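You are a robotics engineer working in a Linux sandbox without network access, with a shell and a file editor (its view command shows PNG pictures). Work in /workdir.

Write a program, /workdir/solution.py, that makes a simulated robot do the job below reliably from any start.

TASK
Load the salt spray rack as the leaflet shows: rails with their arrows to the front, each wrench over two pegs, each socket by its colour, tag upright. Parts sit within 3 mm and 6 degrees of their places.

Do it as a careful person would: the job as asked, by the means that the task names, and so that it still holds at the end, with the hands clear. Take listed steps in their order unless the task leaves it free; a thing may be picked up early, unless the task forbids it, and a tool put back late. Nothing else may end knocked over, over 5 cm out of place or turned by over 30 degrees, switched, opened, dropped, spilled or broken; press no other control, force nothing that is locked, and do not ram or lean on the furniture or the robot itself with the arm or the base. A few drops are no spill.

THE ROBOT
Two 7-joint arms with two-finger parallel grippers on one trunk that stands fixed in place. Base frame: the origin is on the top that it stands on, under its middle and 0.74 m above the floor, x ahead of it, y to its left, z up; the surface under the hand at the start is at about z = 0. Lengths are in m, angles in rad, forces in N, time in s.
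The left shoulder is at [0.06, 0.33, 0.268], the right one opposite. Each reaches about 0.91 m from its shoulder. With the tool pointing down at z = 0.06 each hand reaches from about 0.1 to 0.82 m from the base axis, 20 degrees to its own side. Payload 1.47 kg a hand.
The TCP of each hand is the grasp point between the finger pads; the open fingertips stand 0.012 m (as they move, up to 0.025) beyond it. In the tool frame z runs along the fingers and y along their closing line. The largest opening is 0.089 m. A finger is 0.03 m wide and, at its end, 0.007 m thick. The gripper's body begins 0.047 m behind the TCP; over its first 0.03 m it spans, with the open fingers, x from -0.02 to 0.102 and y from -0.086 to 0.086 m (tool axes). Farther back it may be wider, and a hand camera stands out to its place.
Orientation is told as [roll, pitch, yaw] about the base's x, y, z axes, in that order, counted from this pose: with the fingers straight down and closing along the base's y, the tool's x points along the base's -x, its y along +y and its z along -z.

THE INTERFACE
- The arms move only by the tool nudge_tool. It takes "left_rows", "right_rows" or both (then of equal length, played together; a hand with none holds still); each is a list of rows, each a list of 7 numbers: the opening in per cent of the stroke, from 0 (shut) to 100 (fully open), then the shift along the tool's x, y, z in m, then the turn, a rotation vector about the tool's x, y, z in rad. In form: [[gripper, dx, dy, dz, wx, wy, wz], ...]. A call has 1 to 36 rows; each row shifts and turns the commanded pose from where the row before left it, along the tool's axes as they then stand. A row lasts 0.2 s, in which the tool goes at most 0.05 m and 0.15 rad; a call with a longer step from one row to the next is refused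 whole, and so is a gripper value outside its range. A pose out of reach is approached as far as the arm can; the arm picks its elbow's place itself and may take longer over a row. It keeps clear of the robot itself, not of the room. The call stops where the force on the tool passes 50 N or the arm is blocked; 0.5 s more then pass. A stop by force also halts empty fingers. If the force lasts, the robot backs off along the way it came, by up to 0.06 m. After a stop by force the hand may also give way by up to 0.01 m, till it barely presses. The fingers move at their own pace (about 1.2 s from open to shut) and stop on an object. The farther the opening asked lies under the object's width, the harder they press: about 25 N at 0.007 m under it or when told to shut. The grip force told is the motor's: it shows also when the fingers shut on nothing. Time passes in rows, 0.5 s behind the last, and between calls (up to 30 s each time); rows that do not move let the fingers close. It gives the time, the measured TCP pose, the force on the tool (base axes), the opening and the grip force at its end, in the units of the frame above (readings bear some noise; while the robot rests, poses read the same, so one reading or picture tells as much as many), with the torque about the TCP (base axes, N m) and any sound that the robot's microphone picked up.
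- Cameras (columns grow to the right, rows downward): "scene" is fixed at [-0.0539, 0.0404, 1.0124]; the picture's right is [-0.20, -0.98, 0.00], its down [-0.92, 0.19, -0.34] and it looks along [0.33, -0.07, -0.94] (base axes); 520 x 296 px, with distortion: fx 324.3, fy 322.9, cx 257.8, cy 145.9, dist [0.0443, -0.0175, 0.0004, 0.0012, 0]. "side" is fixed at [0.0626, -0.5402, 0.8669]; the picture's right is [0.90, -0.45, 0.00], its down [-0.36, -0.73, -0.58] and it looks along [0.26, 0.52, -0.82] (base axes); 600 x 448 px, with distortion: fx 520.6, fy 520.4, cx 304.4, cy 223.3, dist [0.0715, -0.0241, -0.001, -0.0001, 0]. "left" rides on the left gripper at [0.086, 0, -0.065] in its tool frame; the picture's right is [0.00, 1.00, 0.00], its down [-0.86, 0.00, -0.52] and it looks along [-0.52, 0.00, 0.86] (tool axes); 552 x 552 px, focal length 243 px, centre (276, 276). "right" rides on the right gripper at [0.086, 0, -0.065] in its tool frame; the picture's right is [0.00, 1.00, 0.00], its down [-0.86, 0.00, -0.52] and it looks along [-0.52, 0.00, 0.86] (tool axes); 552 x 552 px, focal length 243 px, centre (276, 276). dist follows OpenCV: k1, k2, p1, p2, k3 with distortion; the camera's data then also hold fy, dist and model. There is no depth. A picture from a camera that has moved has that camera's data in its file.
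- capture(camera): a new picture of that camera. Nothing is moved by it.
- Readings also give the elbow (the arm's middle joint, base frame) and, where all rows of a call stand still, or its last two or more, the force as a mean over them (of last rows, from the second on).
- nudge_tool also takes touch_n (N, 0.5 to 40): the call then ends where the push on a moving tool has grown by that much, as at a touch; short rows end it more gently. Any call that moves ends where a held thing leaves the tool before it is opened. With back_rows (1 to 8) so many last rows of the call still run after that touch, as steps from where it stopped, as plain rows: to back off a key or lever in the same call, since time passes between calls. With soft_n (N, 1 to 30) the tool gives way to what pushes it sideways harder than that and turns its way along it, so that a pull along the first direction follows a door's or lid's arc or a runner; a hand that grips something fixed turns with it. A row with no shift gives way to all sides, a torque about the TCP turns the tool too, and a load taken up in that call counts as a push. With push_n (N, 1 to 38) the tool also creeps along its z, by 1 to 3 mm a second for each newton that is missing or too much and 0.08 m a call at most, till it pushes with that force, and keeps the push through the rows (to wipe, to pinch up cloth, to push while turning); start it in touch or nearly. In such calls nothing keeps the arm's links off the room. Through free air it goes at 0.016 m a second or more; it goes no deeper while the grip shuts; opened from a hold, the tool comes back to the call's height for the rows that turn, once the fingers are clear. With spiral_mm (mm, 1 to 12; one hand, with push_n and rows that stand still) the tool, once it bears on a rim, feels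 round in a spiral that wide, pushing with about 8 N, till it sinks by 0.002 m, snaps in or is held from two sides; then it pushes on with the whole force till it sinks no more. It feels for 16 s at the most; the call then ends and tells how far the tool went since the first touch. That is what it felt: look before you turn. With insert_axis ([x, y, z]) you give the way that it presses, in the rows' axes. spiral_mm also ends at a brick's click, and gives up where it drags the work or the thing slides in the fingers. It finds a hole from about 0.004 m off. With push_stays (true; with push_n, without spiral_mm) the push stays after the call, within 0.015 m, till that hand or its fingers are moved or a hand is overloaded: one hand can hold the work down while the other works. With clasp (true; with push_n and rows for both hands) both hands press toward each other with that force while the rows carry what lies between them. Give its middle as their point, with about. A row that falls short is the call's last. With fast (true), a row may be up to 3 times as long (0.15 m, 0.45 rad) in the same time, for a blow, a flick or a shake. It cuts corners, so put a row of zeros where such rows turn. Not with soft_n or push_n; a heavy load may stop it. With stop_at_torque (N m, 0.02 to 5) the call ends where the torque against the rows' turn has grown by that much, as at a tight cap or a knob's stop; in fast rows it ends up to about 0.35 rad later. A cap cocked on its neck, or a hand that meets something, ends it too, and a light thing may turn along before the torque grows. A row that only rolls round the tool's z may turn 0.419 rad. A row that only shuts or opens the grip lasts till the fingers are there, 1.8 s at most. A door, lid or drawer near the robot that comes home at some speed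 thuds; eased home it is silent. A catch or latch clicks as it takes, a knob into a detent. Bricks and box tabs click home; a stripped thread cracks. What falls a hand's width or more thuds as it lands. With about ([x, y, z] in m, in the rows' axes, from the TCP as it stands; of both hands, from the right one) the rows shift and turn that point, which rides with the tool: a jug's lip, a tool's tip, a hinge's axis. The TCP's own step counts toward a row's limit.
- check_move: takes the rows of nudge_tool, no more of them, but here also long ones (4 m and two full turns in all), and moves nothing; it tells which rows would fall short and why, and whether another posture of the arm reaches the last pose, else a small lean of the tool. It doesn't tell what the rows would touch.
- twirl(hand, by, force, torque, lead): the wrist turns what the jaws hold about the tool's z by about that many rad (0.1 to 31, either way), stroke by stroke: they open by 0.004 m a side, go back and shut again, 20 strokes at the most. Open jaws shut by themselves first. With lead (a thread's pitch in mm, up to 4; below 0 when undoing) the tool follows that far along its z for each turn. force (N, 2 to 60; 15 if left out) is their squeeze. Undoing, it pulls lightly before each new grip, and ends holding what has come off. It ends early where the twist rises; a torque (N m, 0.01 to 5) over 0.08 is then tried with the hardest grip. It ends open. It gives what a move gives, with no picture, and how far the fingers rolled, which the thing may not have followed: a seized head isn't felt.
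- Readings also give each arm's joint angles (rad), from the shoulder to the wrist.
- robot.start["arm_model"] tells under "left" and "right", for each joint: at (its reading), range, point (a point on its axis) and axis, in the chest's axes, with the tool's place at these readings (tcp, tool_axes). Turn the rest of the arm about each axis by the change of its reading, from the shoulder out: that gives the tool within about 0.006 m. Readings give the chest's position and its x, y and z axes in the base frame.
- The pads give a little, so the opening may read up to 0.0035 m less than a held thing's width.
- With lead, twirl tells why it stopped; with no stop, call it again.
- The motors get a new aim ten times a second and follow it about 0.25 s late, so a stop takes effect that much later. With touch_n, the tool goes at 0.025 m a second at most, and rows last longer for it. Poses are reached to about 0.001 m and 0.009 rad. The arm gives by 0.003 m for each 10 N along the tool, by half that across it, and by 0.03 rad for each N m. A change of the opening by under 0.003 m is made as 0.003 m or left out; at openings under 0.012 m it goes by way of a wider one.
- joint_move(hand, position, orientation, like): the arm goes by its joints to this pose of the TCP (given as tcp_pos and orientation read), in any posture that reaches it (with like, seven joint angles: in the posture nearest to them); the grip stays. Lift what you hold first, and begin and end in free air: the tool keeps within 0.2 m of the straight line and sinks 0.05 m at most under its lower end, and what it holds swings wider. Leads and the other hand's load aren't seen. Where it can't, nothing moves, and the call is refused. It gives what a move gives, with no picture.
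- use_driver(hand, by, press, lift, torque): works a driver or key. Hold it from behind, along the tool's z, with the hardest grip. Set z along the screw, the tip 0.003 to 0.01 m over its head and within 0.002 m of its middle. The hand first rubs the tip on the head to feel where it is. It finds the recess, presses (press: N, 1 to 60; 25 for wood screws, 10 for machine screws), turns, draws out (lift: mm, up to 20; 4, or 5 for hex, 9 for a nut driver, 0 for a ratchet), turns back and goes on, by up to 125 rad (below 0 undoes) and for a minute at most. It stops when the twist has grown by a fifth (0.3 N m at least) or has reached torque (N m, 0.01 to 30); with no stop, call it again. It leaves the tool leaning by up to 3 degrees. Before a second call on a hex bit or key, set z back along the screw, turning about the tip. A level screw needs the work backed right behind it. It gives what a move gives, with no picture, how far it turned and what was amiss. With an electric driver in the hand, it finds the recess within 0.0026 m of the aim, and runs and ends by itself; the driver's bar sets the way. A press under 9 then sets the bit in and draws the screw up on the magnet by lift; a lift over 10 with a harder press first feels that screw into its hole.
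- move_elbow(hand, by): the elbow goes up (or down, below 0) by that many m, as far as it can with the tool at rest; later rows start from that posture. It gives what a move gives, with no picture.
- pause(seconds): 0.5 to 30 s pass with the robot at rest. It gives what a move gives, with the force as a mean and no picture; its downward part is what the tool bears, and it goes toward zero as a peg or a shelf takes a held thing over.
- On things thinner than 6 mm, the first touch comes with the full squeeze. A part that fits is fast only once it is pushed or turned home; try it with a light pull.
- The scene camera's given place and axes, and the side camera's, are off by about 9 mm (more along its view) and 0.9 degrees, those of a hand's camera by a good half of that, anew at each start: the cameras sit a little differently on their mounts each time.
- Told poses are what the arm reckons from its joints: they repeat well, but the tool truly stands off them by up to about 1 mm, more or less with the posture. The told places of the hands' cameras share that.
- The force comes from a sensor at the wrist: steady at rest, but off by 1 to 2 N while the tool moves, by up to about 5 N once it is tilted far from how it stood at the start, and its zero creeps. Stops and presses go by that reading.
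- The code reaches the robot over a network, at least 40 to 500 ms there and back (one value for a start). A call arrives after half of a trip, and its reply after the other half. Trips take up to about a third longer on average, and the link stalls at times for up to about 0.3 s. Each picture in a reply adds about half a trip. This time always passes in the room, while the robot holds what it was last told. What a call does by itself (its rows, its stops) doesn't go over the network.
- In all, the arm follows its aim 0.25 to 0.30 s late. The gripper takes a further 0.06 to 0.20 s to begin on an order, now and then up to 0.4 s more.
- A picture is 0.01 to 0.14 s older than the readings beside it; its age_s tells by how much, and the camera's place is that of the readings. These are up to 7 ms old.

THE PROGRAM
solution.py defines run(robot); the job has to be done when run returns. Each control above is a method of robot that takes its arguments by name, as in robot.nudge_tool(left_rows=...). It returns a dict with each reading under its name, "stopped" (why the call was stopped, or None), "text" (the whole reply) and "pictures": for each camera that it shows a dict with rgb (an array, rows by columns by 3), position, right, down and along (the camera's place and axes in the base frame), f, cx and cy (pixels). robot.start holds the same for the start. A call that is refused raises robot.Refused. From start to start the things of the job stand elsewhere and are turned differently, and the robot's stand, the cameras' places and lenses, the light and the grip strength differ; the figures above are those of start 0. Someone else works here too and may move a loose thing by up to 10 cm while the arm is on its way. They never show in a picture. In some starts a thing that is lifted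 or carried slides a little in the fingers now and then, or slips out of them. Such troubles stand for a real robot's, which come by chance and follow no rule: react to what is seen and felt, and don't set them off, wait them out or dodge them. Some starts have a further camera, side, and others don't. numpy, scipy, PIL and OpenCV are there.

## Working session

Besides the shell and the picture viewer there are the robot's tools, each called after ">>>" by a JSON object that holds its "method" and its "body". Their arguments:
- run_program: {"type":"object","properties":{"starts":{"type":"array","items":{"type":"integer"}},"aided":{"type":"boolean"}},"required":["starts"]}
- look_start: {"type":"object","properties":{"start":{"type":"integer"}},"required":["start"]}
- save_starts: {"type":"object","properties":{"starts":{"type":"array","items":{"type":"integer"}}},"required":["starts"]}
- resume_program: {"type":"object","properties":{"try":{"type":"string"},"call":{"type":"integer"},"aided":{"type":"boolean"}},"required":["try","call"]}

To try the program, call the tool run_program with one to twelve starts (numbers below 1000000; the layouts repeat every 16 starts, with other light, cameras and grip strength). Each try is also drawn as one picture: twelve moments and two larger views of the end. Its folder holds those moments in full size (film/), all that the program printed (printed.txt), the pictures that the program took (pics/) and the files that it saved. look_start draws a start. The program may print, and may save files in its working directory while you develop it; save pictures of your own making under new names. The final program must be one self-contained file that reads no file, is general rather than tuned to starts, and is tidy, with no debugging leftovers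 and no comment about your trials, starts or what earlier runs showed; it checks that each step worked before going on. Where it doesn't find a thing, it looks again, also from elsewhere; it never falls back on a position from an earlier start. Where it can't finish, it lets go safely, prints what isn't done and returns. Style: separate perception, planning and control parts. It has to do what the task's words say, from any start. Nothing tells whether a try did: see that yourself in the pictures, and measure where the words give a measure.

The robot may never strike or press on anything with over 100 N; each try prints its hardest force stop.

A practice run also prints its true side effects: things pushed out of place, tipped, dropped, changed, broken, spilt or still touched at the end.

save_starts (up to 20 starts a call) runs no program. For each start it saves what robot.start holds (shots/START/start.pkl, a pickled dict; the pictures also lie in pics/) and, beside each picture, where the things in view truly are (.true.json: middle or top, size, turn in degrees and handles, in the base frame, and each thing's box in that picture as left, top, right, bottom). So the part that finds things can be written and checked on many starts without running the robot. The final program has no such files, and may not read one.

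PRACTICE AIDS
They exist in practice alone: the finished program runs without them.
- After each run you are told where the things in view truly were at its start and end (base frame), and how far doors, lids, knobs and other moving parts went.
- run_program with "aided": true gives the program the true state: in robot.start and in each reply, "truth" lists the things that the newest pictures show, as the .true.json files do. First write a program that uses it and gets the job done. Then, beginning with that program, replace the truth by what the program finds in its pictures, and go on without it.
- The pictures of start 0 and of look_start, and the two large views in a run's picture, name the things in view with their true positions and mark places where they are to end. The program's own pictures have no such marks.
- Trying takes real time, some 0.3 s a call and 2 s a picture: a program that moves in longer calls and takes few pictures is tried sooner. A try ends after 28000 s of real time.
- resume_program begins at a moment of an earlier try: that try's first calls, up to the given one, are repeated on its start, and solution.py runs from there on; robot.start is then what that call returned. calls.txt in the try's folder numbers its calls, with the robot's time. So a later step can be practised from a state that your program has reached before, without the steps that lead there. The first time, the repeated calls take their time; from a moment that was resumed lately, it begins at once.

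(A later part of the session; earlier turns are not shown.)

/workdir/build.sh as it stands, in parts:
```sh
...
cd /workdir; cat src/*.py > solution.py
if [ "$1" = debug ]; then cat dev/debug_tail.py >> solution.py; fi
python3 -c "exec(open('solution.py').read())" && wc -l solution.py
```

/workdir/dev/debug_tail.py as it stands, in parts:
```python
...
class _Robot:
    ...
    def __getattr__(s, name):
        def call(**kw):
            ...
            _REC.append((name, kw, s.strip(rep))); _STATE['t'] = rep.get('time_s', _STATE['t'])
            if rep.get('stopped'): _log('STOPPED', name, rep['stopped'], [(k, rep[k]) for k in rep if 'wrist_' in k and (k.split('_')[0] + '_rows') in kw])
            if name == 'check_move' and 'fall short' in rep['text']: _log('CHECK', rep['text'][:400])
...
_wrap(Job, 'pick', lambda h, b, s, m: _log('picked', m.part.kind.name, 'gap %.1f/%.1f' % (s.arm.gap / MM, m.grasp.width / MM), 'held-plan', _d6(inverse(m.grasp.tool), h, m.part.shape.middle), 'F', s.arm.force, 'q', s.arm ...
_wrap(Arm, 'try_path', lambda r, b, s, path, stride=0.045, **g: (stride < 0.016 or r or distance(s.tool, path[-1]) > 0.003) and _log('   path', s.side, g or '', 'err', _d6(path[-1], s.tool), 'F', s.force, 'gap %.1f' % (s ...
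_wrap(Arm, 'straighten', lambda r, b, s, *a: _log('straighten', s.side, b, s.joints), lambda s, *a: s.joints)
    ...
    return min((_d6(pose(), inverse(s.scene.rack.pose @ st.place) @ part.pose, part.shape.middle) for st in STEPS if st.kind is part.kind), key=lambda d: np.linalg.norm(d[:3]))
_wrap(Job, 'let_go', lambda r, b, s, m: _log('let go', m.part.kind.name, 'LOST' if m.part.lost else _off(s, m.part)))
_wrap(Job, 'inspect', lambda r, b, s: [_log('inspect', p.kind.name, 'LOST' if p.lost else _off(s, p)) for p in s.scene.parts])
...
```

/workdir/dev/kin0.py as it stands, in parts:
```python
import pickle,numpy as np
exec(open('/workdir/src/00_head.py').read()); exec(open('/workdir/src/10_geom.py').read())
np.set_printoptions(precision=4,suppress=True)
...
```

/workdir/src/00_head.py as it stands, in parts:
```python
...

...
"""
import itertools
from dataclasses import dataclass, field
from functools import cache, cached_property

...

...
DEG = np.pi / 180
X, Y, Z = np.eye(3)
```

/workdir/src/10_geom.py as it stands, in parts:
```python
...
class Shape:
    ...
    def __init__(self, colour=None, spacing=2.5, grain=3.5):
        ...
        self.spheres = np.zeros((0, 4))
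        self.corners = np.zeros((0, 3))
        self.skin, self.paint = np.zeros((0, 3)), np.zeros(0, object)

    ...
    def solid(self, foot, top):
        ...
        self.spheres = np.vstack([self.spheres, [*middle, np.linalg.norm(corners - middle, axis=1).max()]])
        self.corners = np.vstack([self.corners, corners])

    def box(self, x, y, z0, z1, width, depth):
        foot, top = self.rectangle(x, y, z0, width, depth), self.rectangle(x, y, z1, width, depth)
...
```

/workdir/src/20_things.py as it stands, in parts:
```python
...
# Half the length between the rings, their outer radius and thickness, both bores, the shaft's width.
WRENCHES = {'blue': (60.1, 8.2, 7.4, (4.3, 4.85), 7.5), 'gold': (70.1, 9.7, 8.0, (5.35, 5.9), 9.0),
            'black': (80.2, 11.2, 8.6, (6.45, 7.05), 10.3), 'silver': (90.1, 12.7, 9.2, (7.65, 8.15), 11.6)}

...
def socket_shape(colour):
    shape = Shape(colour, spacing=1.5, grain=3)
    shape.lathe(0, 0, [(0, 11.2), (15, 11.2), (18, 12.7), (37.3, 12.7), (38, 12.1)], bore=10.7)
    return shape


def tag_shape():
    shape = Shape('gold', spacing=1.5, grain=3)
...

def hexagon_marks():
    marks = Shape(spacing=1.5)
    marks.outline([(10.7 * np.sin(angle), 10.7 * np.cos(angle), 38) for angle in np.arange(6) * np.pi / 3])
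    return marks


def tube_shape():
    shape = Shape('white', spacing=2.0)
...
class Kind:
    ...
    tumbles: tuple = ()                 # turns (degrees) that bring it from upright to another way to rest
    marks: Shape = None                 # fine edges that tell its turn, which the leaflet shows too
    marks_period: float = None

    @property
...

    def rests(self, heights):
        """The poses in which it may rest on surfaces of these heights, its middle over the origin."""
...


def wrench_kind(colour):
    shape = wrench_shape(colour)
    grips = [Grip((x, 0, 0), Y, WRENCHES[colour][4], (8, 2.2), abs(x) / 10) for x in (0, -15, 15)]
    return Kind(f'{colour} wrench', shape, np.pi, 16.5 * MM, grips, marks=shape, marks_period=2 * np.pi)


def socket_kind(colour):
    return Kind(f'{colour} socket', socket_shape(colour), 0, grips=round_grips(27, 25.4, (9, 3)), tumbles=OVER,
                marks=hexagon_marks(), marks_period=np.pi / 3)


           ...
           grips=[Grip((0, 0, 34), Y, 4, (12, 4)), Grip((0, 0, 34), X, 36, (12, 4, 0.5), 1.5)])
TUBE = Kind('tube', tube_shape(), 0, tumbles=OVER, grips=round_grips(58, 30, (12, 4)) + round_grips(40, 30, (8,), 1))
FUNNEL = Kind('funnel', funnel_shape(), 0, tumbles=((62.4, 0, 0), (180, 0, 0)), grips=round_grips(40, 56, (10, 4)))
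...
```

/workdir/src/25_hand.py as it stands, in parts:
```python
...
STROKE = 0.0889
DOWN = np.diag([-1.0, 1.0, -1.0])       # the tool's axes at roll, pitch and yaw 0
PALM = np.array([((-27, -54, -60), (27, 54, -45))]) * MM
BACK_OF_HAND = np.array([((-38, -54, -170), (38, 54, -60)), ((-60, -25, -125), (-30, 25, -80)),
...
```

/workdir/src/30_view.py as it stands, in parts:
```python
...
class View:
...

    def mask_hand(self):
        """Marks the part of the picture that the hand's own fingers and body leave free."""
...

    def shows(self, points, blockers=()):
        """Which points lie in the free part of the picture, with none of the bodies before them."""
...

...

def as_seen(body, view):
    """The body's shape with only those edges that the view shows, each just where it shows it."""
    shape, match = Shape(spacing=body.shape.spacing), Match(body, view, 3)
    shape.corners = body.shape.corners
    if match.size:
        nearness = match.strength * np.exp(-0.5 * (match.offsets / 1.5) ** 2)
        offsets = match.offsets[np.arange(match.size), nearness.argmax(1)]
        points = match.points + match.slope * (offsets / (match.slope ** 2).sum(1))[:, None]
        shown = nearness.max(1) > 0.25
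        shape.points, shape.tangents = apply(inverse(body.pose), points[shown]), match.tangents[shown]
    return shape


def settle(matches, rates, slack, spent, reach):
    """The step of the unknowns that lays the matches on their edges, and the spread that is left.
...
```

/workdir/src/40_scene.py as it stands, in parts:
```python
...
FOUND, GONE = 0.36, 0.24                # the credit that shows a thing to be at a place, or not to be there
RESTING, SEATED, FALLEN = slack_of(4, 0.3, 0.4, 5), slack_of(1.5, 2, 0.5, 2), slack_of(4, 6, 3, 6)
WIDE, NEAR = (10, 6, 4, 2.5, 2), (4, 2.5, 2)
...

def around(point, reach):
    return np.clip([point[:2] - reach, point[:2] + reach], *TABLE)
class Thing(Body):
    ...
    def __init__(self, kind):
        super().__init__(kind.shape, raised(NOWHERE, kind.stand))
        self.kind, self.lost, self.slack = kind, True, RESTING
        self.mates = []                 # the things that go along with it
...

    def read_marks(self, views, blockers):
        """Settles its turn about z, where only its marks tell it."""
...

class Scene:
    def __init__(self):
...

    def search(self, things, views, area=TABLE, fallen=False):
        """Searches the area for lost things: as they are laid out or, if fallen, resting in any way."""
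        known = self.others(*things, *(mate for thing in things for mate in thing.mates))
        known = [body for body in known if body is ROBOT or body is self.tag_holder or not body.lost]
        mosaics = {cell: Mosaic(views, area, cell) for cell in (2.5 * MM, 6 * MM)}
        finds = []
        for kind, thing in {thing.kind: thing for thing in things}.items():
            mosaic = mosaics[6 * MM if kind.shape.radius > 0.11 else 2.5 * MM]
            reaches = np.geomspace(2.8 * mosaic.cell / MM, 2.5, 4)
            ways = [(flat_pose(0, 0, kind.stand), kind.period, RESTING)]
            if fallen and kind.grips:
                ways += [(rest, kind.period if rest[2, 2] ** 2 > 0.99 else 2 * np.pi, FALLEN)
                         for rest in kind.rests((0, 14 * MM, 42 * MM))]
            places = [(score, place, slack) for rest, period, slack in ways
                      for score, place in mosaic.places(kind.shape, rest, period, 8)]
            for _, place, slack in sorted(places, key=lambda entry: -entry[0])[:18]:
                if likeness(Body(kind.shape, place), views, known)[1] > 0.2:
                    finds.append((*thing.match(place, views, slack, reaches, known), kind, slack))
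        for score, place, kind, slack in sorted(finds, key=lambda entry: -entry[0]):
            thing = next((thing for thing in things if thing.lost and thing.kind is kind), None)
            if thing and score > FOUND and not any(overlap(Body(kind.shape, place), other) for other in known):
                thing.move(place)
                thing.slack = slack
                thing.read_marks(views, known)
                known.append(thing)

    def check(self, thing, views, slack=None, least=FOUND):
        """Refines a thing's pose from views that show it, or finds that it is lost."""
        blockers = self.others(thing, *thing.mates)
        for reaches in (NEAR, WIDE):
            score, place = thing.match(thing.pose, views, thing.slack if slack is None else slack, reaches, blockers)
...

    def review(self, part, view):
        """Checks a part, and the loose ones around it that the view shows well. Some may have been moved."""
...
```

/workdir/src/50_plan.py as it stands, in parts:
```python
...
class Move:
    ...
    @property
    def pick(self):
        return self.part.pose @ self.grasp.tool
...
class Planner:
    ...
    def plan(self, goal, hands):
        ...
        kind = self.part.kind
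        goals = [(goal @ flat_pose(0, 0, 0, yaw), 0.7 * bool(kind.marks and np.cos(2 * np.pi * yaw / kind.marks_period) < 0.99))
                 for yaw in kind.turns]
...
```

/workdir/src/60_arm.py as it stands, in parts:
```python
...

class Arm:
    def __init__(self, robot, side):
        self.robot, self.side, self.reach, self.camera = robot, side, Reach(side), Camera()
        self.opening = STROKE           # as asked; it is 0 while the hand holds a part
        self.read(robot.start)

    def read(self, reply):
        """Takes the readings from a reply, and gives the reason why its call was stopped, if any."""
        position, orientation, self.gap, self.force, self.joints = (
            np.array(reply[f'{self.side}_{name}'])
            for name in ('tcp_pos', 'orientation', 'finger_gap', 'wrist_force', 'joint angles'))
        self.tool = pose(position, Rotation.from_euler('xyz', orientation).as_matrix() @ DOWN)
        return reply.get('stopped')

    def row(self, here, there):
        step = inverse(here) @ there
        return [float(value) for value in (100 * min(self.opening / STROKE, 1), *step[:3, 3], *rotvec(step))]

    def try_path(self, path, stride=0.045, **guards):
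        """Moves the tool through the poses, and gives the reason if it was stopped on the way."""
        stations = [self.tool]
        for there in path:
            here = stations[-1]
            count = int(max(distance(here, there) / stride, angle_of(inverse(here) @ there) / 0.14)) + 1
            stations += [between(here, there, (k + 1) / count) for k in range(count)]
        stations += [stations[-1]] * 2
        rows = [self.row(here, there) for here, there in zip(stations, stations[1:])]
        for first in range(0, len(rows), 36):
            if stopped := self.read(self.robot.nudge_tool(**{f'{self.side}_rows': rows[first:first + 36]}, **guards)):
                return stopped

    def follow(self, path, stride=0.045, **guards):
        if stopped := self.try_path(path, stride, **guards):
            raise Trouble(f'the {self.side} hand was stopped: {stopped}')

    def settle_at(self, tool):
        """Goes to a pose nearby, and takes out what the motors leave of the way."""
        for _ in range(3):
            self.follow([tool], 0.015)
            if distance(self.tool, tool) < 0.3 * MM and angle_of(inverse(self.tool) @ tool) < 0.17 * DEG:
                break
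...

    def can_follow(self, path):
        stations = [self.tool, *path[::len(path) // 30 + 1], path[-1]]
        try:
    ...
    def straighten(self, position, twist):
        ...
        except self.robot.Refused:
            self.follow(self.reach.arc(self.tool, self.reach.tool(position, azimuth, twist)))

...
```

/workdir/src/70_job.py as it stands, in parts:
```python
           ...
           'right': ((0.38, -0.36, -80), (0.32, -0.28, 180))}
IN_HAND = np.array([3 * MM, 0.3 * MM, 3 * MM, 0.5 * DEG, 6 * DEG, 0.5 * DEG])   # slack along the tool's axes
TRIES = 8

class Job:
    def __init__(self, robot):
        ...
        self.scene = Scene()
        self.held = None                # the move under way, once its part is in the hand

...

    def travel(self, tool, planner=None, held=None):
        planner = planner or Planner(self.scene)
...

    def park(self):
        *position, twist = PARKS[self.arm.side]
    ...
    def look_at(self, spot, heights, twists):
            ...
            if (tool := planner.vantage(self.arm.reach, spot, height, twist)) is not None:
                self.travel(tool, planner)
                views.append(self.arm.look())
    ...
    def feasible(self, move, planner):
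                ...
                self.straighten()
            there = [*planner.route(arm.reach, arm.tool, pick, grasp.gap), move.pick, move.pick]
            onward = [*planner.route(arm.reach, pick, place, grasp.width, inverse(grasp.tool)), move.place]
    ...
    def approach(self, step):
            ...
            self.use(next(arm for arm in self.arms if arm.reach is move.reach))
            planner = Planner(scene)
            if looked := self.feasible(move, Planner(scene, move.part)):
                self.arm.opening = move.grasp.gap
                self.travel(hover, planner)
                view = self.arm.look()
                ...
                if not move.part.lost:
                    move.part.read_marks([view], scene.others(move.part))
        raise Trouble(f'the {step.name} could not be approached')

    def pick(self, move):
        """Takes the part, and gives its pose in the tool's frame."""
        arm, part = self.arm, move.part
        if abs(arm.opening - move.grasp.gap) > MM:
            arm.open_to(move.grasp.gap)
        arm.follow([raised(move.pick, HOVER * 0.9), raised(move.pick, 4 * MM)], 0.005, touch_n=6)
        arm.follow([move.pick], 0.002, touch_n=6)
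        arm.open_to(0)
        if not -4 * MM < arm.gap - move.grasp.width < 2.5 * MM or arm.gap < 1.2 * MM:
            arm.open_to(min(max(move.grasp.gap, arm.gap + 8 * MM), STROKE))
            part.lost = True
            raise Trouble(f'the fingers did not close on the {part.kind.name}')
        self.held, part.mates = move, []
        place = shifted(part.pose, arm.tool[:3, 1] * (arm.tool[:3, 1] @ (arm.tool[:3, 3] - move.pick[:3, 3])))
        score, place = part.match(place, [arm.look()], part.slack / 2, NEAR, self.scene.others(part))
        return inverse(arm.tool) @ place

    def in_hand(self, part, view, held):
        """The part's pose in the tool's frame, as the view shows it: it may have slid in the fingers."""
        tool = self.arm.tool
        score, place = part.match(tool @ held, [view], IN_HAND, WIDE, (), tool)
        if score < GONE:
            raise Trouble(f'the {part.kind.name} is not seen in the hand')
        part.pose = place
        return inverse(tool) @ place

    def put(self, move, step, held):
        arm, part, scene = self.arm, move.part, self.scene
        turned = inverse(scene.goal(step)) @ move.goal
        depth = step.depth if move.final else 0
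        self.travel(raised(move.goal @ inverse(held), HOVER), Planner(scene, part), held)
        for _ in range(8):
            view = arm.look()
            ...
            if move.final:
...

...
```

View /workdir/v/a.png

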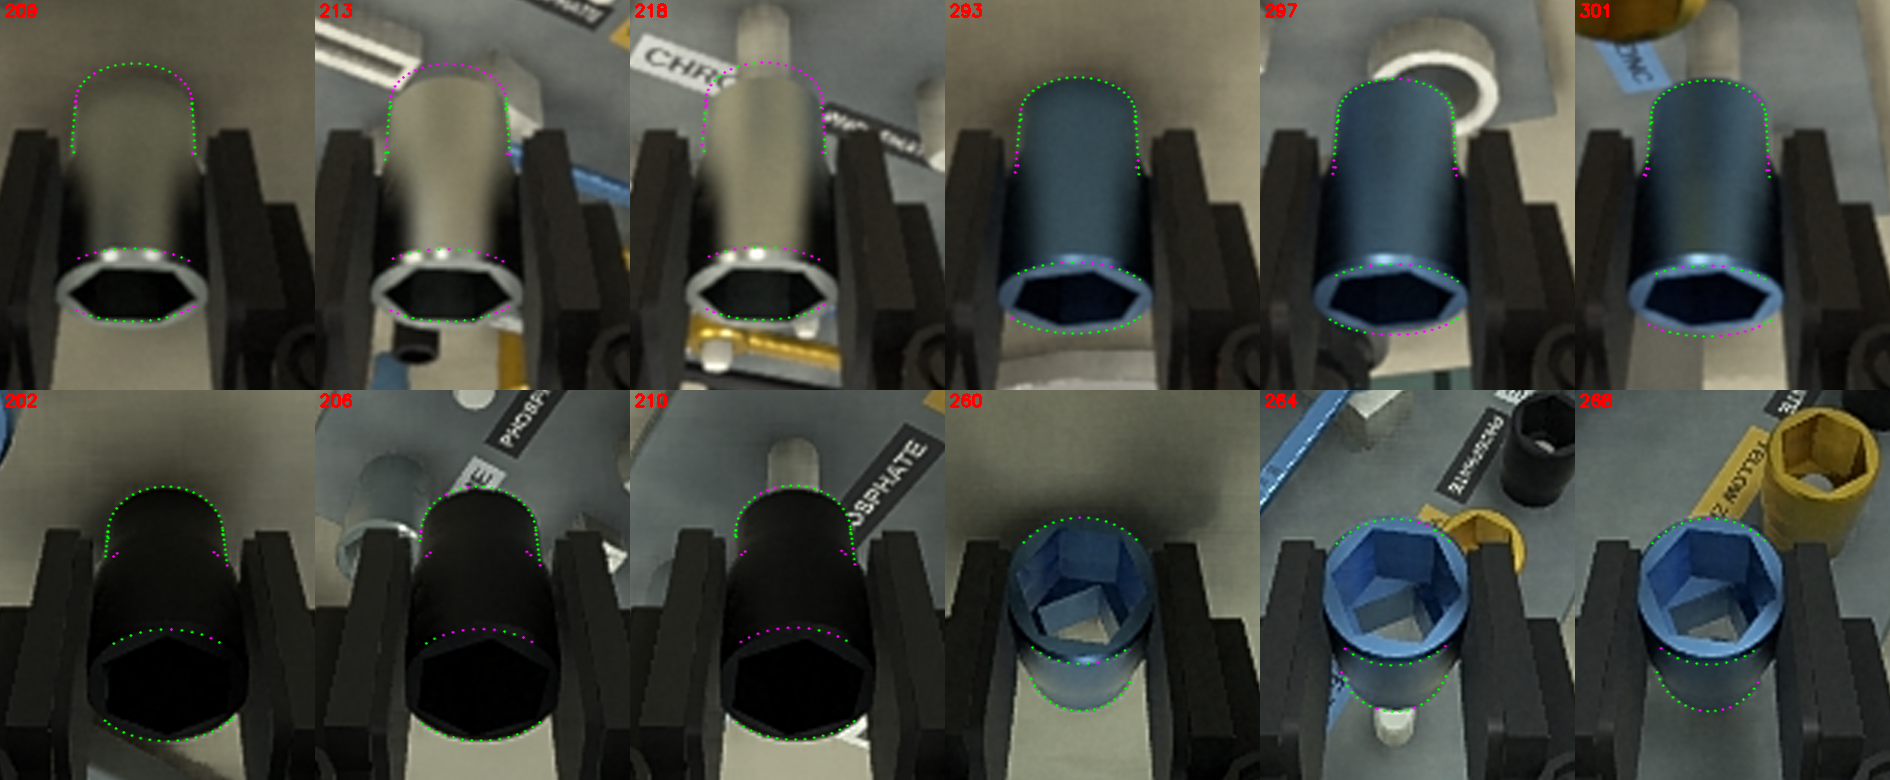

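```bash
cd /workdir; python3 - <<'EOF'
def sub(p,a,b,n=1):
    s=open(p).read(); assert s.count(a)>=1,(p,a); open(p,'w').write(s.replace(a,b) if n==0 else s.replace(a,b,n))
# ---- things
p='src/20_things.py'
sub(p,"""(38, 12.1)], bore=10.7)
    return shape
""","""(38, 12.1)], bore=10.7)
    shape.outline([(10.7 * np.sin(angle), 10.7 * np.cos(angle), 38) for angle in np.arange(6) * np.pi / 3])
    shape.circle(0, 0, 0, 7.2)
    return shape
""")
sub(p,"""def hexagon_marks():
    marks = Shape(spacing=1.5)
    marks.outline([(10.7 * np.sin(angle), 10.7 * np.cos(angle), 38) for angle in np.arange(6) * np.pi / 3])
    return marks


""","")
sub(p,"""    marks: Shape = None                 # fine edges that tell its turn, which the leaflet shows too
    marks_period: float = None
""","""    fine_period: float = None           # the turn after which even its fine features are as the leaflet shows
    two_ended: bool = False             # whether it looks nearly the same end for end
""")
sub(p,"""    def rests(self""","""    def lookalikes(self, fallen):
        \"\"\"The changes of its pose that only its fine features tell.\"\"\"
        yaws = [yaw for yaw in self.turns if yaw < self.fine_period - 1e-6] if self.fine_period else [0]
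        ends = [pose(), pose(2 * self.shape.middle, DOWN)] if fallen and self.two_ended else [pose()]
        return [end @ flat_pose(0, 0, 0, yaw) for end in ends for yaw in yaws]

    def rests(self""")
sub(p,"grips, marks=shape, marks_period=2 * np.pi)","grips, fine_period=2 * np.pi)")
sub(p,"marks=hexagon_marks(), marks_period=np.pi / 3)","fine_period=np.pi / 3, two_ended=True)")
sub(p,"""TUBE = Kind('tube', tube_shape(), 0, tumbles=OVER, grips""","""TUBE = Kind('tube', tube_shape(), 0, tumbles=OVER, two_ended=True,
            grips""")
sub(p,"""    shape = wrench_shape(colour)
    grips = [Grip((x, 0, 0), Y, WRENCHES[colour][4], (8, 2.2), abs(x) / 10) for x in (0, -15, 15)]
    return Kind(f'{colour} wrench', shape,""","""    half, radius, *_, width = WRENCHES[colour]
    grips = [Grip((x, 0, 0), Y, width, (8, 2.2), abs(x) / 15) for x in range(-60, 61, 10) if abs(x) < half - radius - 17]
    return Kind(f'{colour} wrench', wrench_shape(colour),""")
sub(p,"(4.3, 4.85), 7.5)","(4.3, 4.85), 8.4)"); sub(p,"(5.35, 5.9), 9.0)","(5.35, 5.9), 9.7)"); sub(p,"(6.45, 7.05), 10.3)","(6.45, 7.05), 10.9)"); sub(p,"(7.65, 8.15), 11.6)","(7.65, 8.15), 12.1)")
sub('src/25_hand.py',"""DOWN = np.diag([-1.0, 1.0, -1.0])       # the tool's axes at roll, pitch and yaw 0
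""","")
sub('src/00_head.py',"X, Y, Z = np.eye(3)\n","X, Y, Z = np.eye(3)\nDOWN = np.diag([-1.0, 1.0, -1.0])       # upside down: the tool's axes at roll, pitch and yaw 0\n")
sub('src/50_plan.py',"0.7 * bool(kind.marks and np.cos(2 * np.pi * yaw / kind.marks_period) < 0.99))","0.7 * bool(kind.fine_period and np.cos(2 * np.pi * yaw / kind.fine_period) < 0.99))")
# ---- view
p='src/30_view.py'
s=open(p).read(); a=s.index('def as_seen'); b=s.index('def settle(')
s=s[:a]+'''def as_seen(body, view):
    """The edges of the body that face the view, each drawn to where the picture shows it."""
    shape, match = Shape(spacing=body.shape.spacing), Match(body, view, 2)
    shape.corners = body.shape.corners
    if match.size:
        nearness = match.strength * np.exp(-0.5 * match.offsets ** 2)
        offsets = match.offsets[np.arange(match.size), nearness.argmax(1)] * (nearness.max(1) > 0.25)
        points = match.points + match.slope * (offsets / (match.slope ** 2).sum(1))[:, None]
        shape.points, shape.tangents = apply(inverse(body.pose), points), match.tangents
    return shape


'''+s[b:]
open(p,'w').write(s)
# ---- scene
p='src/40_scene.py'
s=open(p).read(); a=s.index('    def read_marks'); b=s.index('class Scene')
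s=s[:a]+'''    def read_features(self, views, blockers):
        """Settles which it has of the poses that look nearly alike."""
        if len(changes := self.kind.lookalikes(self.fallen)) > 1:
            fits = [self.match(self.pose @ change, views, self.slack, NEAR, blockers) for change in changes]
            self.pose = max(fits, key=lambda entry: entry[0])[1]


class Hold:
    """A part in the hand. The camera rides with it, so its picture stays the same unless it slides."""
    STILL = np.array([0.01 * MM, MM, 0.01 * MM, 0.02 * DEG, 0.002 * DEG, 0.2 * DEG])     # along the tool's axes
    SLIDING = np.array([MM, 0.5 * MM, 3 * MM, 0.02 * DEG, 1.5 * DEG, 0.2 * DEG])

    def __init__(self, part, view):
        self.part, self.origin, self.gap = part, part.pose, view.gap
        self.shape, self.pose = as_seen(part, view), inverse(view.tool) @ part.pose

    def update(self, view):
        """Brings the part's pose in the tool's frame up to date, and tells whether the view shows the part."""
        def fitted(drop, slack, reaches):
            body = fit(Body(self.shape, raised(view.tool @ self.pose, -drop)), [view], slack, reaches, (), view.tool)
            match = Match(body, view, 2)
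            return match.support() / match.weight.sum() if match.size else 0, inverse(view.tool) @ body.pose

        still = fitted(0, self.STILL, NEAR)
        slid = max((fitted(drop * MM, self.SLIDING, WIDE[1:]) for drop in (0, 4, 8)), key=lambda entry: entry[0])
        support, self.pose = slid if slid[0] > still[0] + 0.15 else still
        return support > 0.33

    def tool_for(self, place):
        return place @ inverse(self.pose)


'''+s[b:]
s=s.replace("self.kind, self.lost, self.slack = kind, True, RESTING","self.kind, self.lost, self.fallen, self.slack = kind, True, False, RESTING")
s=s.replace("""                thing.slack = slack
                thing.read_marks(views, known)""","""                thing.fallen, thing.slack = fallen, slack
                thing.read_features(views, known)""")
s=s.replace("slack_of(1.5, 2, 0.5, 2)","slack_of(1.5, 0.5, 0.3, 2)")
s=s.replace("""    def review(self""","""    def check_rack(self, view):
        \"\"\"Places the rack as this one view has it, which takes out the arm's error in its present posture.\"\"\"
        self.rack.move(flat_pose(*self.rack.pose[:2, 3], 0, yaw_of(self.rack.pose)))
        self.check(self.rack, [view], slack_of(3, 0.1, 0.3, 2))

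    def review(self""")
open(p,'w').write(s)
# ---- arm
p='src/60_arm.py'
s=open(p).read(); a=s.index('class Arm:'); b=s.index('    def can_follow')
s=s[:a]+'''class Arm:
    def __init__(self, robot, side):
        self.robot, self.side, self.reach, self.camera = robot, side, Reach(side), Camera()
        self.opening = STROKE           # as asked; it is 0 while the hand holds a part
        self.read(robot.start)

    def read(self, reply, aim=None):
        """Takes the readings from a reply, and gives the reason why its call was stopped, if any.

        Rows go on from the pose that was last aimed at, which the measured one only comes near to.
        """
        position, orientation, self.gap, self.joints = (
            np.array(reply[f'{self.side}_{name}']) for name in ('tcp_pos', 'orientation', 'finger_gap', 'joint angles'))
        self.tool = pose(position, Rotation.from_euler('xyz', orientation).as_matrix() @ DOWN)
        reached = aim is not None and not reply.get('stopped') and distance(aim, self.tool) < 8 * MM
        self.aim = between(aim, self.tool, 0.25) if reached else self.tool
        return reply.get('stopped')

    @property
    def holds(self):
        return self.opening == 0 and self.gap > 1.2 * MM

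    def row(self, here, there):
        step = inverse(here) @ there
        return [float(value) for value in (100 * min(self.opening / STROKE, 1), *step[:3, 3], *rotvec(step))]

    def nudge(self, stations, **guards):
        rows = [*map(self.row, [self.aim, *stations], stations)]
        return self.read(self.robot.nudge_tool(**{f'{self.side}_rows': rows}, **guards), stations[-1])

    def try_path(self, path, stride=0.045, **guards):
        """Moves the tool through the poses, and gives the reason if it was stopped on the way."""
        stations = []
        for here, there in zip([self.aim, *path], path):
            count = int(max(distance(here, there) / stride, angle_of(inverse(here) @ there) / 0.135)) + 1
            stations += [between(here, there, (k + 1) / count) for k in range(count)]
        stations += [stations[-1]] * 2
        for first in range(0, len(stations), 36):
            stopped = self.nudge(stations[first:first + 36], **guards)
            if self.opening == 0 and not self.holds:
                raise Trouble(f'the part has slipped out of the {self.side} hand')
            if stopped:
                return stopped

    def follow(self, path, stride=0.045, **guards):
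        if stopped := self.try_path(path, stride, **guards):
            raise Trouble(f'the {self.side} hand was stopped: {stopped}')

    def rise(self, height, stride):
        self.follow([raised(self.aim, height)], stride)

    def open_to(self, opening):
        self.opening = opening
        self.nudge([self.aim])

'''+s[b:]
s=s.replace("stations = [self.tool, *path[::","stations = [self.aim, *path[::").replace("self.reach.arc(self.tool,","self.reach.arc(self.aim,")
open(p,'w').write(s)
# ---- job
p='src/70_job.py'
s=open(p).read(); a=s.index('    def pick('); b=s.index('    def inspect(')
s=s[:a]+'''    def pick(self, move):
        """Comes down on the part with a last look, takes it and lifts it."""
        arm, part, scene = self.arm, move.part, self.scene
        if abs(arm.opening - move.grasp.gap) > MM:
            arm.open_to(move.grasp.gap)
        expected = move.pick
        arm.follow([raised(expected, HOVER * 0.9), raised(expected, 0.03)], 0.005, touch_n=6)
        scene.check(part, [arm.look()])
        if part.lost or distance(move.pick, expected) > 5 * MM:
            raise Trouble(f'the {part.kind.name} is no longer where it was')
        pick = pose(move.pick[:3, 3], expected)
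        arm.follow([raised(pick, 0.027), raised(pick, 5 * MM)], 0.005, touch_n=6)
        if arm.try_path([pick], 0.0015, touch_n=4):
            arm.rise(0.5 * MM, 0.002)
        arm.open_to(0)
        if arm.holds and -4 * MM < arm.gap - move.grasp.width < 2.5 * MM:
            view, closing = arm.look(), arm.tool[:3, 1]
            centred = shifted(part.pose, closing * (closing @ (arm.tool[:3, 3] - pick[:3, 3])))
            score, place = part.match(centred, [view], part.slack / 4, (3, 2), scene.others(part))
            if score > GONE:
                part.mates, part.pose = [], place
                self.hold = Hold(part, view)
                arm.rise(0.02, 0.007)
                return arm.rise(HOVER - 0.02, 0.025)
        arm.open_to(min(max(move.grasp.gap, arm.gap + 8 * MM), STROKE))
        part.lost = True
        raise Trouble(f'the fingers did not close on the {part.kind.name}')

    def line_up(self, move, step, height):
        """Brings the held part to that height over its goal, as the hand's camera sees the two."""
        arm, hold, scene = self.arm, self.hold, self.scene
        turned = inverse(scene.goal(step)) @ move.goal
        for _ in range(4):
            view = arm.look()
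            if not hold.update(view):
                raise Trouble(f'the {hold.part.kind.name} is not as it was in the hand')
            if move.final:
                scene.check_rack(view)
                if scene.rack.lost:
                    raise Trouble('the rack is no longer where it was')
                move.goal = scene.goal(step) @ turned
            ready = raised(hold.tool_for(move.goal), height)
            if distance(arm.tool, ready) < 3 * MM and angle_of(inverse(ready) @ arm.tool) < 2 * DEG:
                return
            arm.follow([raised(ready, max(0, arm.aim[2, 3] - ready[2, 3])), ready], 0.005, touch_n=6)

    def lower(self, tool, height):
        """Lowers the held part from that height until it bears, and gives how far over the pose that was."""
        self.arm.try_path([raised(tool, height), raised(tool, -4 * MM)], 0.0015, touch_n=4)
        return self.arm.tool[2, 3] - tool[2, 3]

    def put(self, move, step):
        """Sets the held part on its goal. Where it meets a rim, it is tried along the camera's line of sight."""
        arm, hold = self.arm, self.hold
        depth = step.depth if move.final else 0
        self.travel(raised(hold.tool_for(move.goal), HOVER))
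        for aside in (0, 1.5, -1.5, 3, -3):
            self.line_up(move, step, depth + 7 * MM)
            seat = shifted(hold.tool_for(move.goal), aside * MM * unit(np.cross(arm.tool[:3, 1], Z)))
            left = self.lower(seat, depth + 5 * MM)
            if not move.final or left < depth - 2.5 * MM:
                if move.final and left > 3 * MM:
                    arm.try_path([seat], 0.001, touch_n=9)
                return
            arm.rise(depth + 7 * MM - left, 0.004)
        raise Trouble(f'the {step.name} did not go onto its place')

    def let_go(self, gap):
        """Opens the hand and lifts it off the part."""
        arm, part = self.arm, self.hold.part
        part.pose, self.hold = arm.tool @ self.hold.pose, None
        arm.open_to(gap)
        arm.rise(0.03, 0.008)

    def confirm(self, move):
        """Looks whether the part has stayed where it was put."""
        arm, part, scene = self.arm, move.part, self.scene
        arm.opening = STROKE
        arm.rise(HOVER - 0.03, 0.025)
        view = arm.look()
        part.pose, part.slack = move.goal, RESTING
        if move.final:
            scene.rack.mates.append(part)
            scene.check_rack(view)
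        scene.check(part, [view], SEATED if move.final else RESTING)

    def do(self, step):
        if move := self.approach(step):
            self.pick(move)
            self.put(move, step)
            self.let_go(move.grasp.gap)
            self.confirm(move)

    def recover(self):
        """Puts a part that the hand still holds back where it came from, and lifts the hand clear."""
        arm, hold = self.arm, self.hold
        if hold:
            with suppress(Trouble):
                if arm.holds:
                    arm.rise(0.03, 0.007)
                    self.travel(raised(hold.tool_for(hold.origin), HOVER))
                    arm.follow([raised(hold.tool_for(hold.origin), 0.02)], 0.005, touch_n=6)
            with suppress(Trouble):
                if arm.holds:
                    self.lower(raised(arm.aim, -arm.aim[2, 3]), arm.aim[2, 3])
            hold.part.lost = True
            with suppress(Trouble):
                self.let_go(hold.gap + 9 * MM)
        arm.try_path([raised(arm.aim, max(0.01, 0.14 - arm.aim[2, 3]))], 0.015)

'''+s[b:]
s=s.replace("""IN_HAND = np.array([3 * MM, 0.3 * MM, 3 * MM, 0.5 * DEG, 6 * DEG, 0.5 * DEG])   # slack along the tool's axes
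""","")
s=s.replace("self.held = None                # the move under way, once its part is in the hand","self.hold = None                # the part in its hand")
a=s.index('    def travel('); b=s.index('    def park(')
s=s[:a]+'''    def travel(self, tool):
        arm, hold = self.arm, self.hold
        planner = Planner(self.scene, hold and hold.part)
        arm.follow(planner.route(arm.reach, arm.aim, tool, max(arm.gap, arm.opening), hold and hold.pose))

'''+s[b:]
s=s.replace("self.travel(tool, planner)","self.travel(tool)").replace("self.travel(hover, planner)","self.travel(hover)").replace("            planner = Planner(scene)\n","")
s=s.replace("move.part.read_marks(","move.part.read_features(").replace("planner.route(arm.reach, arm.tool, pick","planner.route(arm.reach, arm.aim, pick")
open(p,'w').write(s)
sub('src/00_head.py',"import itertools\n","import itertools\nfrom contextlib import suppress\n")
# ---- debug tail
p='dev/debug_tail.py'
s=open(p).read()
import re
s=re.sub(r"_wrap\(Job, 'pick'.*\n","""_wrap(Hold, '__init__', lambda r, b, s, part, view: _log('picked', part.kind.name, 'gap %.1f' % (s.gap / MM), _v6(s.pose)))
_wrap(Hold, 'update', lambda r, b, s, v: _log('   hold', r, _d6(b, s.pose, s.shape.middle), '%.2f' % (lambda m: m.support() / m.weight.sum())(Match(Body(s.shape, v.tool @ s.pose), v, 2))), lambda s, v: s.pose)
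_wrap(Job, 'lower', lambda r, b, s, *a: _log('   lower left %.1f' % (r / MM)))
""",s)
s=s.replace("_wrap(Job, 'let_go'","_wrap(Job, 'confirm'").replace("'F', s.force, ","")
s=s.replace("(stride < 0.016 or r or","(stride < 0.0016 or r or")
s=s.replace("if rep.get('stopped'): _log('STOPPED', name, rep['stopped'],","if rep.get('stopped') and 'as was asked' not in rep['stopped']: _log('STOPPED', name, rep['stopped'],")
s=s.replace("g or '', 'err'","'STOP' if r else '', 'err'")
open(p,'w').write(s)
EOF
./build.sh debug; cd dev; cat > t2.py <<'EOF'
from lib import *
def d6(a,b,c): return np.r_[(apply(b,c)-apply(a,c))/MM,rotvec(b[:3,:3]@a[:3,:3].T)/DEG].round(1)
np.set_printoptions(precision=1)
for d in sys.argv[1:]:
  R=load_run(d)
  for C in pickle.load(open('cases/carry_%s.pkl'%d,'rb')):
    cam=Camera(C['cam'][0],list(C['cam'][1])); V=[]
    for n,side,tool,gap in C['views'][:4]:
        rgb_of(R,n); V.append(View(R[n][2]['pictures'][side],cam,tool,gap))
    kind=STEPS[C['part']].kind; T=Thing(kind); T.pose=V[0].tool@C['held']; T.slack=RESTING/4; T.read_features(V[:1],()); H=Hold(T,V[0]); h=H.pose; line='%s %d'%(kind.name[:9],C['views'][0][0])
    for v in V[1:]:
        H.update(v); m=Match(Body(H.shape,v.tool@H.pose),v,2); d=d6(h,H.pose,H.shape.middle)
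        line+=' | %.2f %s'%(m.support()/m.weight.sum(),d[[0,2,4]] if abs(d[[0,2,4]]).max()>.15 else '')
    print(line)
EOF
OMP_NUM_THREADS=1 python3 t2.py 012_start0 012_start1 012_start3 012_start21
```

```text
1736 solution.py
rail 42 | 0.77  | 0.81 
rail 76 | 0.79  | 0.81 
blue wren 96 | 0.76 [ 0.9 -0.4  0.1] | 0.77 [ 0.9 -0.4  0.1] | 0.75 [ 0.9 -0.4  0.1]
gold wren 119 | 0.79 [ 0.6 -0.2 -0.2] | 0.83 [ 0.6 -0.2 -0.2] | 0.84 [ 0.7  0.5 -0.2]
black wre 169 | 0.86 [ 0.3 -0.5 -0.2] | 0.74 [ 0.3 -0.5 -0.2]
silver wr 189 | 0.64  | 0.76 [ 0.3 -0.4 -0.1]
silver so 209 | 0.70  | 0.57  | 0.61 
black soc 236 | 0.74  | 0.67 [-1.1  0.1  0.4] | 0.66 [-1.1  0.1  0.4]
gold sock 260 | 0.76  | 0.77  | 0.72 
blue sock 293 | 0.66  | 0.80 [0.3 0.5 0.2] | 0.81 [0.3 0.5 0.2]
tag 333 | 0.67  | 0.77  | 0.79 
rail 40 | 0.74  | 0.76  | 0.71 
rail 68 | 0.77  | 0.79  | 0.77 
blue wren 92 | 0.67 [0.6 1.3 0.1] | 0.59 [0.6 1.3 0.1] | 0.62 [0.  1.2 0.2]
gold wren 116 | 0.67 [0.8 1.6 0.4] | 0.65 [0.8 1.6 0.4]
black wre 136 | 0.72  | 0.66  | 0.64 
silver wr 168 | 0.64 [-0.3  0.2  0.3] | 0.67 [-0.1 -0.4 -0. ] | 0.63 [-0.1 -0.4 -0. ]
rail 40 | 0.66  | 0.79 
rail 59 | 0.84  | 0.83  | 0.84 
blue wren 83 | 0.63 [ 0.8 -0.2 -0.2] | 0.61 [ 0.8 -0.2 -0.2] | 0.66 [ 0.8 -0.2 -0.2]
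rail 40 | 0.68  | 0.67 
rail 62 | 0.85 [1.1 4.  0.1] | 0.86 [1.1 4.  0.1] | 0.86 [1.1 4.  0.1]
blue wren 86 | 0.81  | 0.80 
gold wren 106 | 0.77  | 0.84 
black wre 126 | 0.86  | 0.78 
silver wr 146 | 0.69 [ 0.3 -0.2  0.1] | 0.71 [-0.2 -0.1 -0. ] | 0.67 [-0.2 -0.1 -0. ]
silver so 182 | 0.69  | 0.64 
black soc 202 | 0.68  | 0.59 
gold sock 222 | 0.71  | 0.86 [-0.5 -0.1 -0.2]
blue sock 242
blue sock 260 | 0.68  | 0.67  | 0.68 
tag 286 | 0.77  | 0.75  | 0.85 
tag 322 | 0.72  | 0.66  | 0.58 
tag 359 | 0.81  | 0.91  | 0.85 
tag 393 | 0.65 
```

```bash
cd /workdir; cat > dev/ed.py <<'EOF'
def sub(p,a,b,n=1):
    p='/workdir/'+p; s=open(p).read(); assert s.count(a)>=1,(p,a); open(p,'w').write(s.replace(a,b) if n==0 else s.replace(a,b,n))
def span(p,a,b,new):
    p='/workdir/'+p; s=open(p).read(); i=s.index(a); j=s.index(b,i+1) if b else len(s); open(p,'w').write(s[:i]+new+s[j:])
EOF
cd dev; python3 - <<'EOF'
from ed import *
sub('src/00_head.py',"import itertools\n","import copy\nimport itertools\n")
sub('src/10_geom.py',"        self.corners = np.zeros((0, 3))\n","        self.corners, self.hulls = np.zeros((0, 3)), []\n")
sub('src/10_geom.py',"        self.corners = np.vstack([self.corners, corners])\n","        self.corners = np.vstack([self.corners, corners])\n        self.hulls.append(corners)\n")
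sub('src/20_things.py',"231.6)\n","231.6)\n    shape.hulls.clear()                 # the plate stays open to a search, for things may lie on it\n")
span('src/30_view.py',"    def mask_hand","    def shows",'''    def mask(self, corners):
        """Takes a convex solid out of the free part of the picture."""
        hull = cv2.convexHull(np.clip(self.project(corners), -1e4, 1e4).astype(np.int32))
        cv2.fillConvexPoly(self.free, hull, 0)
        cv2.polylines(self.free, [hull], True, 0, 5)

    def mask_hand(self):
        """Marks the part of the picture that the hand's own fingers and body leave free."""
        self.free = np.zeros(self.image.shape[:2], np.uint8)
        self.free[3:-3, 3:-3] = 1
        for box in (*finger_boxes(self.gap), *PALM):
            self.mask(apply(self.tool, list(itertools.product(*box.T))))

    def without(self, bodies):
        """The view with these bodies masked, so that nothing else is taken to be where they are."""
        view = copy.copy(self)
        view.free = self.free.copy()
        for corners in (apply(body.pose, hull) for body in bodies for hull in body.shape.hulls):
            if ((corners - self.eye) @ self.pose[:3, 2]).min() > 0.01:
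                view.mask(corners)
        return view

''')
span('src/40_scene.py',"    def search(","    def check(",'''    def search(self, things, views, area=TABLE, fallen=False):
        """Searches the area for lost things: as they are laid out or, if fallen, resting in any way."""
        known = self.others(*things, *(mate for thing in things for mate in thing.mates))
        known = [body for body in known if body is ROBOT or body is self.tag_holder or not body.lost]
        open_views = [view.without(known) for view in views]
        mosaics = {cell: Mosaic(open_views, area, cell) for cell in (2.5 * MM, 6 * MM)}
        finds = []
        for kind, thing in {thing.kind: thing for thing in things}.items():
            mosaic = mosaics[6 * MM if kind.shape.radius > 0.11 else 2.5 * MM]
            reaches = np.geomspace(2.8 * mosaic.cell / MM, 2.5, 4)
            ways = [(flat_pose(0, 0, kind.stand), kind.period)]
            if tumbled := fallen and bool(kind.grips):
                ways += [(rest, kind.period if rest[2, 2] ** 2 > 0.99 else 2 * np.pi)
                         for rest in kind.rests((0, PLATE * MM, 28 * MM, 42 * MM))]
            places = [entry for rest, period in ways for entry in mosaic.places(kind.shape, rest, period, 8)]
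            for _, place in sorted(places, key=lambda entry: -entry[0])[:20]:
                if likeness(Body(kind.shape, place), open_views)[1] > 0.2:
                    for slack, handicap in ((RESTING, 1), (FALLEN, 0.93))[:1 + tumbled]:
                        score, fitted = thing.match(place, open_views, slack, reaches, ())
                        if not tumbled or borne(Body(kind.shape, fitted), [*known, *thing.mates_at(fitted)]):
                            finds.append((score * handicap, fitted, kind, slack))
        for score, place, kind, slack in sorted(finds, key=lambda entry: -entry[0]):
            thing = next((thing for thing in things if thing.lost and thing.kind is kind), None)
            if thing and score > FOUND and not any(overlap(Body(kind.shape, place), other) for other in known):
                thing.move(place)
                thing.fallen, thing.slack = fallen, slack
                thing.read_features(views, known)
                known.append(thing)

''')
sub('src/40_scene.py',"def around(",'''def borne(body, others):
    """Whether the body rests on something: it neither floats nor has sunk into the table."""
    points = np.vstack([apply(body.pose, body.shape.corners), body.skin])
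    gaps = (other.shape.clearance(apply(inverse(other.pose), points)).min() for other in others
            if np.linalg.norm(other.middle - body.middle) < other.shape.radius + body.shape.radius)
    return points[:, 2].min() > -3 * MM and min([points[:, 2].min(), *gaps]) < 4 * MM


def around(''')
EOF
cat > t4.py <<'EOF'
from lib import *
import glob
names=sys.argv[1:] or sorted(os.path.basename(f)[:-4] for f in glob.glob('cases/0*.pkl'))
ims=[]
for name in names:
    S,views,area=load_case(name); lost=[p for p in (S.rack,*S.parts) if p.lost]; t=time.time(); S.search(lost,views,area,True); t=time.time()-t
    for p in lost:
        if p.lost: print(name,p.kind.name,'LOST'); continue
        oth=S.others(p,*p.mates)
        print(name,'%.0fs'%t,p.kind.name,(p.middle/MM).round(),p.pose[:3,2].round(2),'F' if p.slack is FALLEN else 'R','%.2f'%credit(p,views,oth))
        ims+=[cv2.resize(o,None,fx=200/max(o.shape),fy=200/max(o.shape)) for v in views[:3] for o in [overlay(v,[p],3,'auto',oth)]]
mont(ims,'/workdir/v/a.png',9,1)
EOF
OMP_NUM_THREADS=1 python3 t4.py
```

```text
012_start0_162 3s gold wrench [229.  -5.  41.] [-0.   -0.02  1.  ] F 0.73
012_start0_375 4s tag [349.  -8.  16.] [-0.02  1.    0.  ] R 0.84
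012_start0_69 11s rail [342. 200.  18.] [-0.   -0.01  1.  ] R 0.86
012_start1_207 2s silver socket [138. 143.  19.] [-0.01 -0.01  1.  ] R 0.71
012_start1_224 3s silver socket [166. 181.   9.] [-0.99 -0.14 -0.09] F 0.43
012_start1_233 silver socket LOST
012_start21_252 2s blue socket [457. -36.  13.] [ 0.38 -0.93  0.02] R 0.72
012_start21_315 3s tag [224. -36.  32.] [1.   0.03 0.  ] R 0.39
012_start21_352 3s tag [226. -35.  37.] [-0.    0.02  1.  ] R 0.36
012_start21_384 2s tag [224. -36.  32.] [1.   0.02 0.01] R 0.36
012_start3_118 2s gold wrench [ 307. -336.   19.] [ 0.06 -0.26  0.96] F 0.65
```

View /workdir/v/a.png

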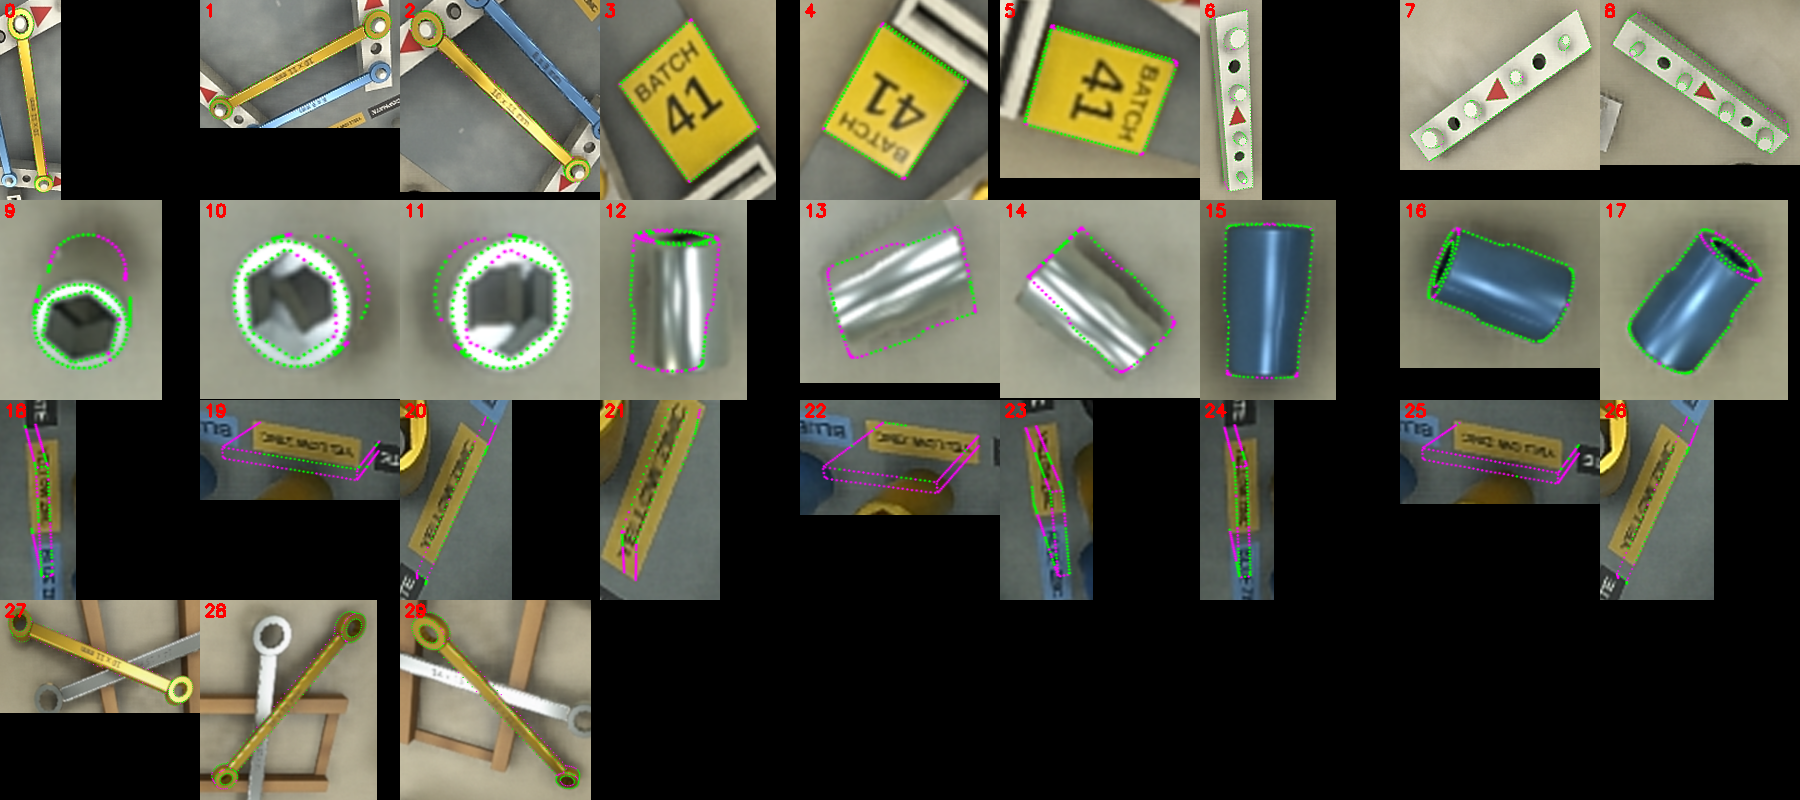

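```bash
cd /workdir/dev; cat > t5.py <<'EOF'
from lib import *
from pl import scene_of
ims=[]
for i in (0,3,5,8):
    views,cams,T,b=loadcal(SURVEYS[i]); S=scene_of(i); tag=S.of_kind(TAG)[0]
    for sgn in (-1,1):
        best=max((v for v in views if v.shows(tag.skin).mean()>.95),key=lambda v:sgn*unit(v.eye-tag.middle)@tag.pose[:3,1]/np.linalg.norm(v.eye-tag.middle)**2)
        c=apply(tag.pose,np.array([(18*sgn,2*sgn,46),(-18*sgn,2*sgn,46),(-18*sgn,2*sgn,0),(18*sgn,2*sgn,0)])*MM)
        H=cv2.getPerspectiveTransform(np.float32(best.project(c)),np.float32([(0,0),(180,0),(180,230),(0,230)]))
        ims.append(cv2.warpPerspective(best.rgb,H,(180,230),flags=cv2.INTER_CUBIC))
S,views,area=load_case('012_start0_375'); tag=S.of_kind(TAG)[0]; S.search([tag],views,area,True)
for v in views[:2]:
    sgn=np.sign(tag.pose[2,1]); c=apply(tag.pose,np.array([(18*sgn,2*sgn,46),(-18*sgn,2*sgn,46),(-18*sgn,2*sgn,0),(18*sgn,2*sgn,0)])*MM)
    ims.append(cv2.warpPerspective(v.rgb,cv2.getPerspectiveTransform(np.float32(v.project(c)),np.float32([(0,0),(180,0),(180,230),(0,230)])),(180,230),flags=cv2.INTER_CUBIC))
S,views,area=load_case('012_start1_224'); th=[p for p in S.parts if p.lost][0]; rest=list(th.kind.rests([0]))[1]
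r=[]
for dx,dy,yaw in itertools.product((-2,0,2),(-2,0,2),range(0,360,10)):
    p=flat_pose(.164+dx*MM,.185+dy*MM,0,yaw*DEG)@rest
    if abs(p[0,2])>.9: r.append(th.match(p,views,RESTING,(3,2),()))
r.sort(key=lambda e:-e[0])
for s,p in r[:40:4]: print('%.2f'%s,(Body(th.shape,p).middle/MM).round(1),p[:3,2].round(2))
ims+=[cv2.resize(o,None,fx=230/max(o.shape),fy=230/max(o.shape)) for v in views for o in [overlay(v,[Body(th.shape,r[0][1])],4,'auto')]]
mont(ims,'/workdir/v/a.png',7,1)
EOF
OMP_NUM_THREADS=1 python3 t5.py
```

```text
0.50 [163.6 185.7  11.7] [0.96 0.28 0.  ]
0.49 [163.7 185.6  11.9] [0.96 0.27 0.  ]
0.49 [163.7 185.4  12.1] [0.96 0.29 0.  ]
0.49 [163.6 185.7  11.8] [0.97 0.26 0.  ]
0.48 [163.8 184.7  12.9] [0.95 0.31 0.  ]
0.40 [163.8 185.5  13.3] [-0.96 -0.29 -0.01]
0.39 [163.8 186.3  12.5] [-0.98 -0.2  -0.01]
0.39 [163.7 187.4  12. ] [0.99 0.14 0.  ]
0.39 [163.7 186.7  13.1] [-0.98 -0.19 -0.01]
0.38 [163.7 186.7  13.1] [-0.99 -0.16 -0.01]
```

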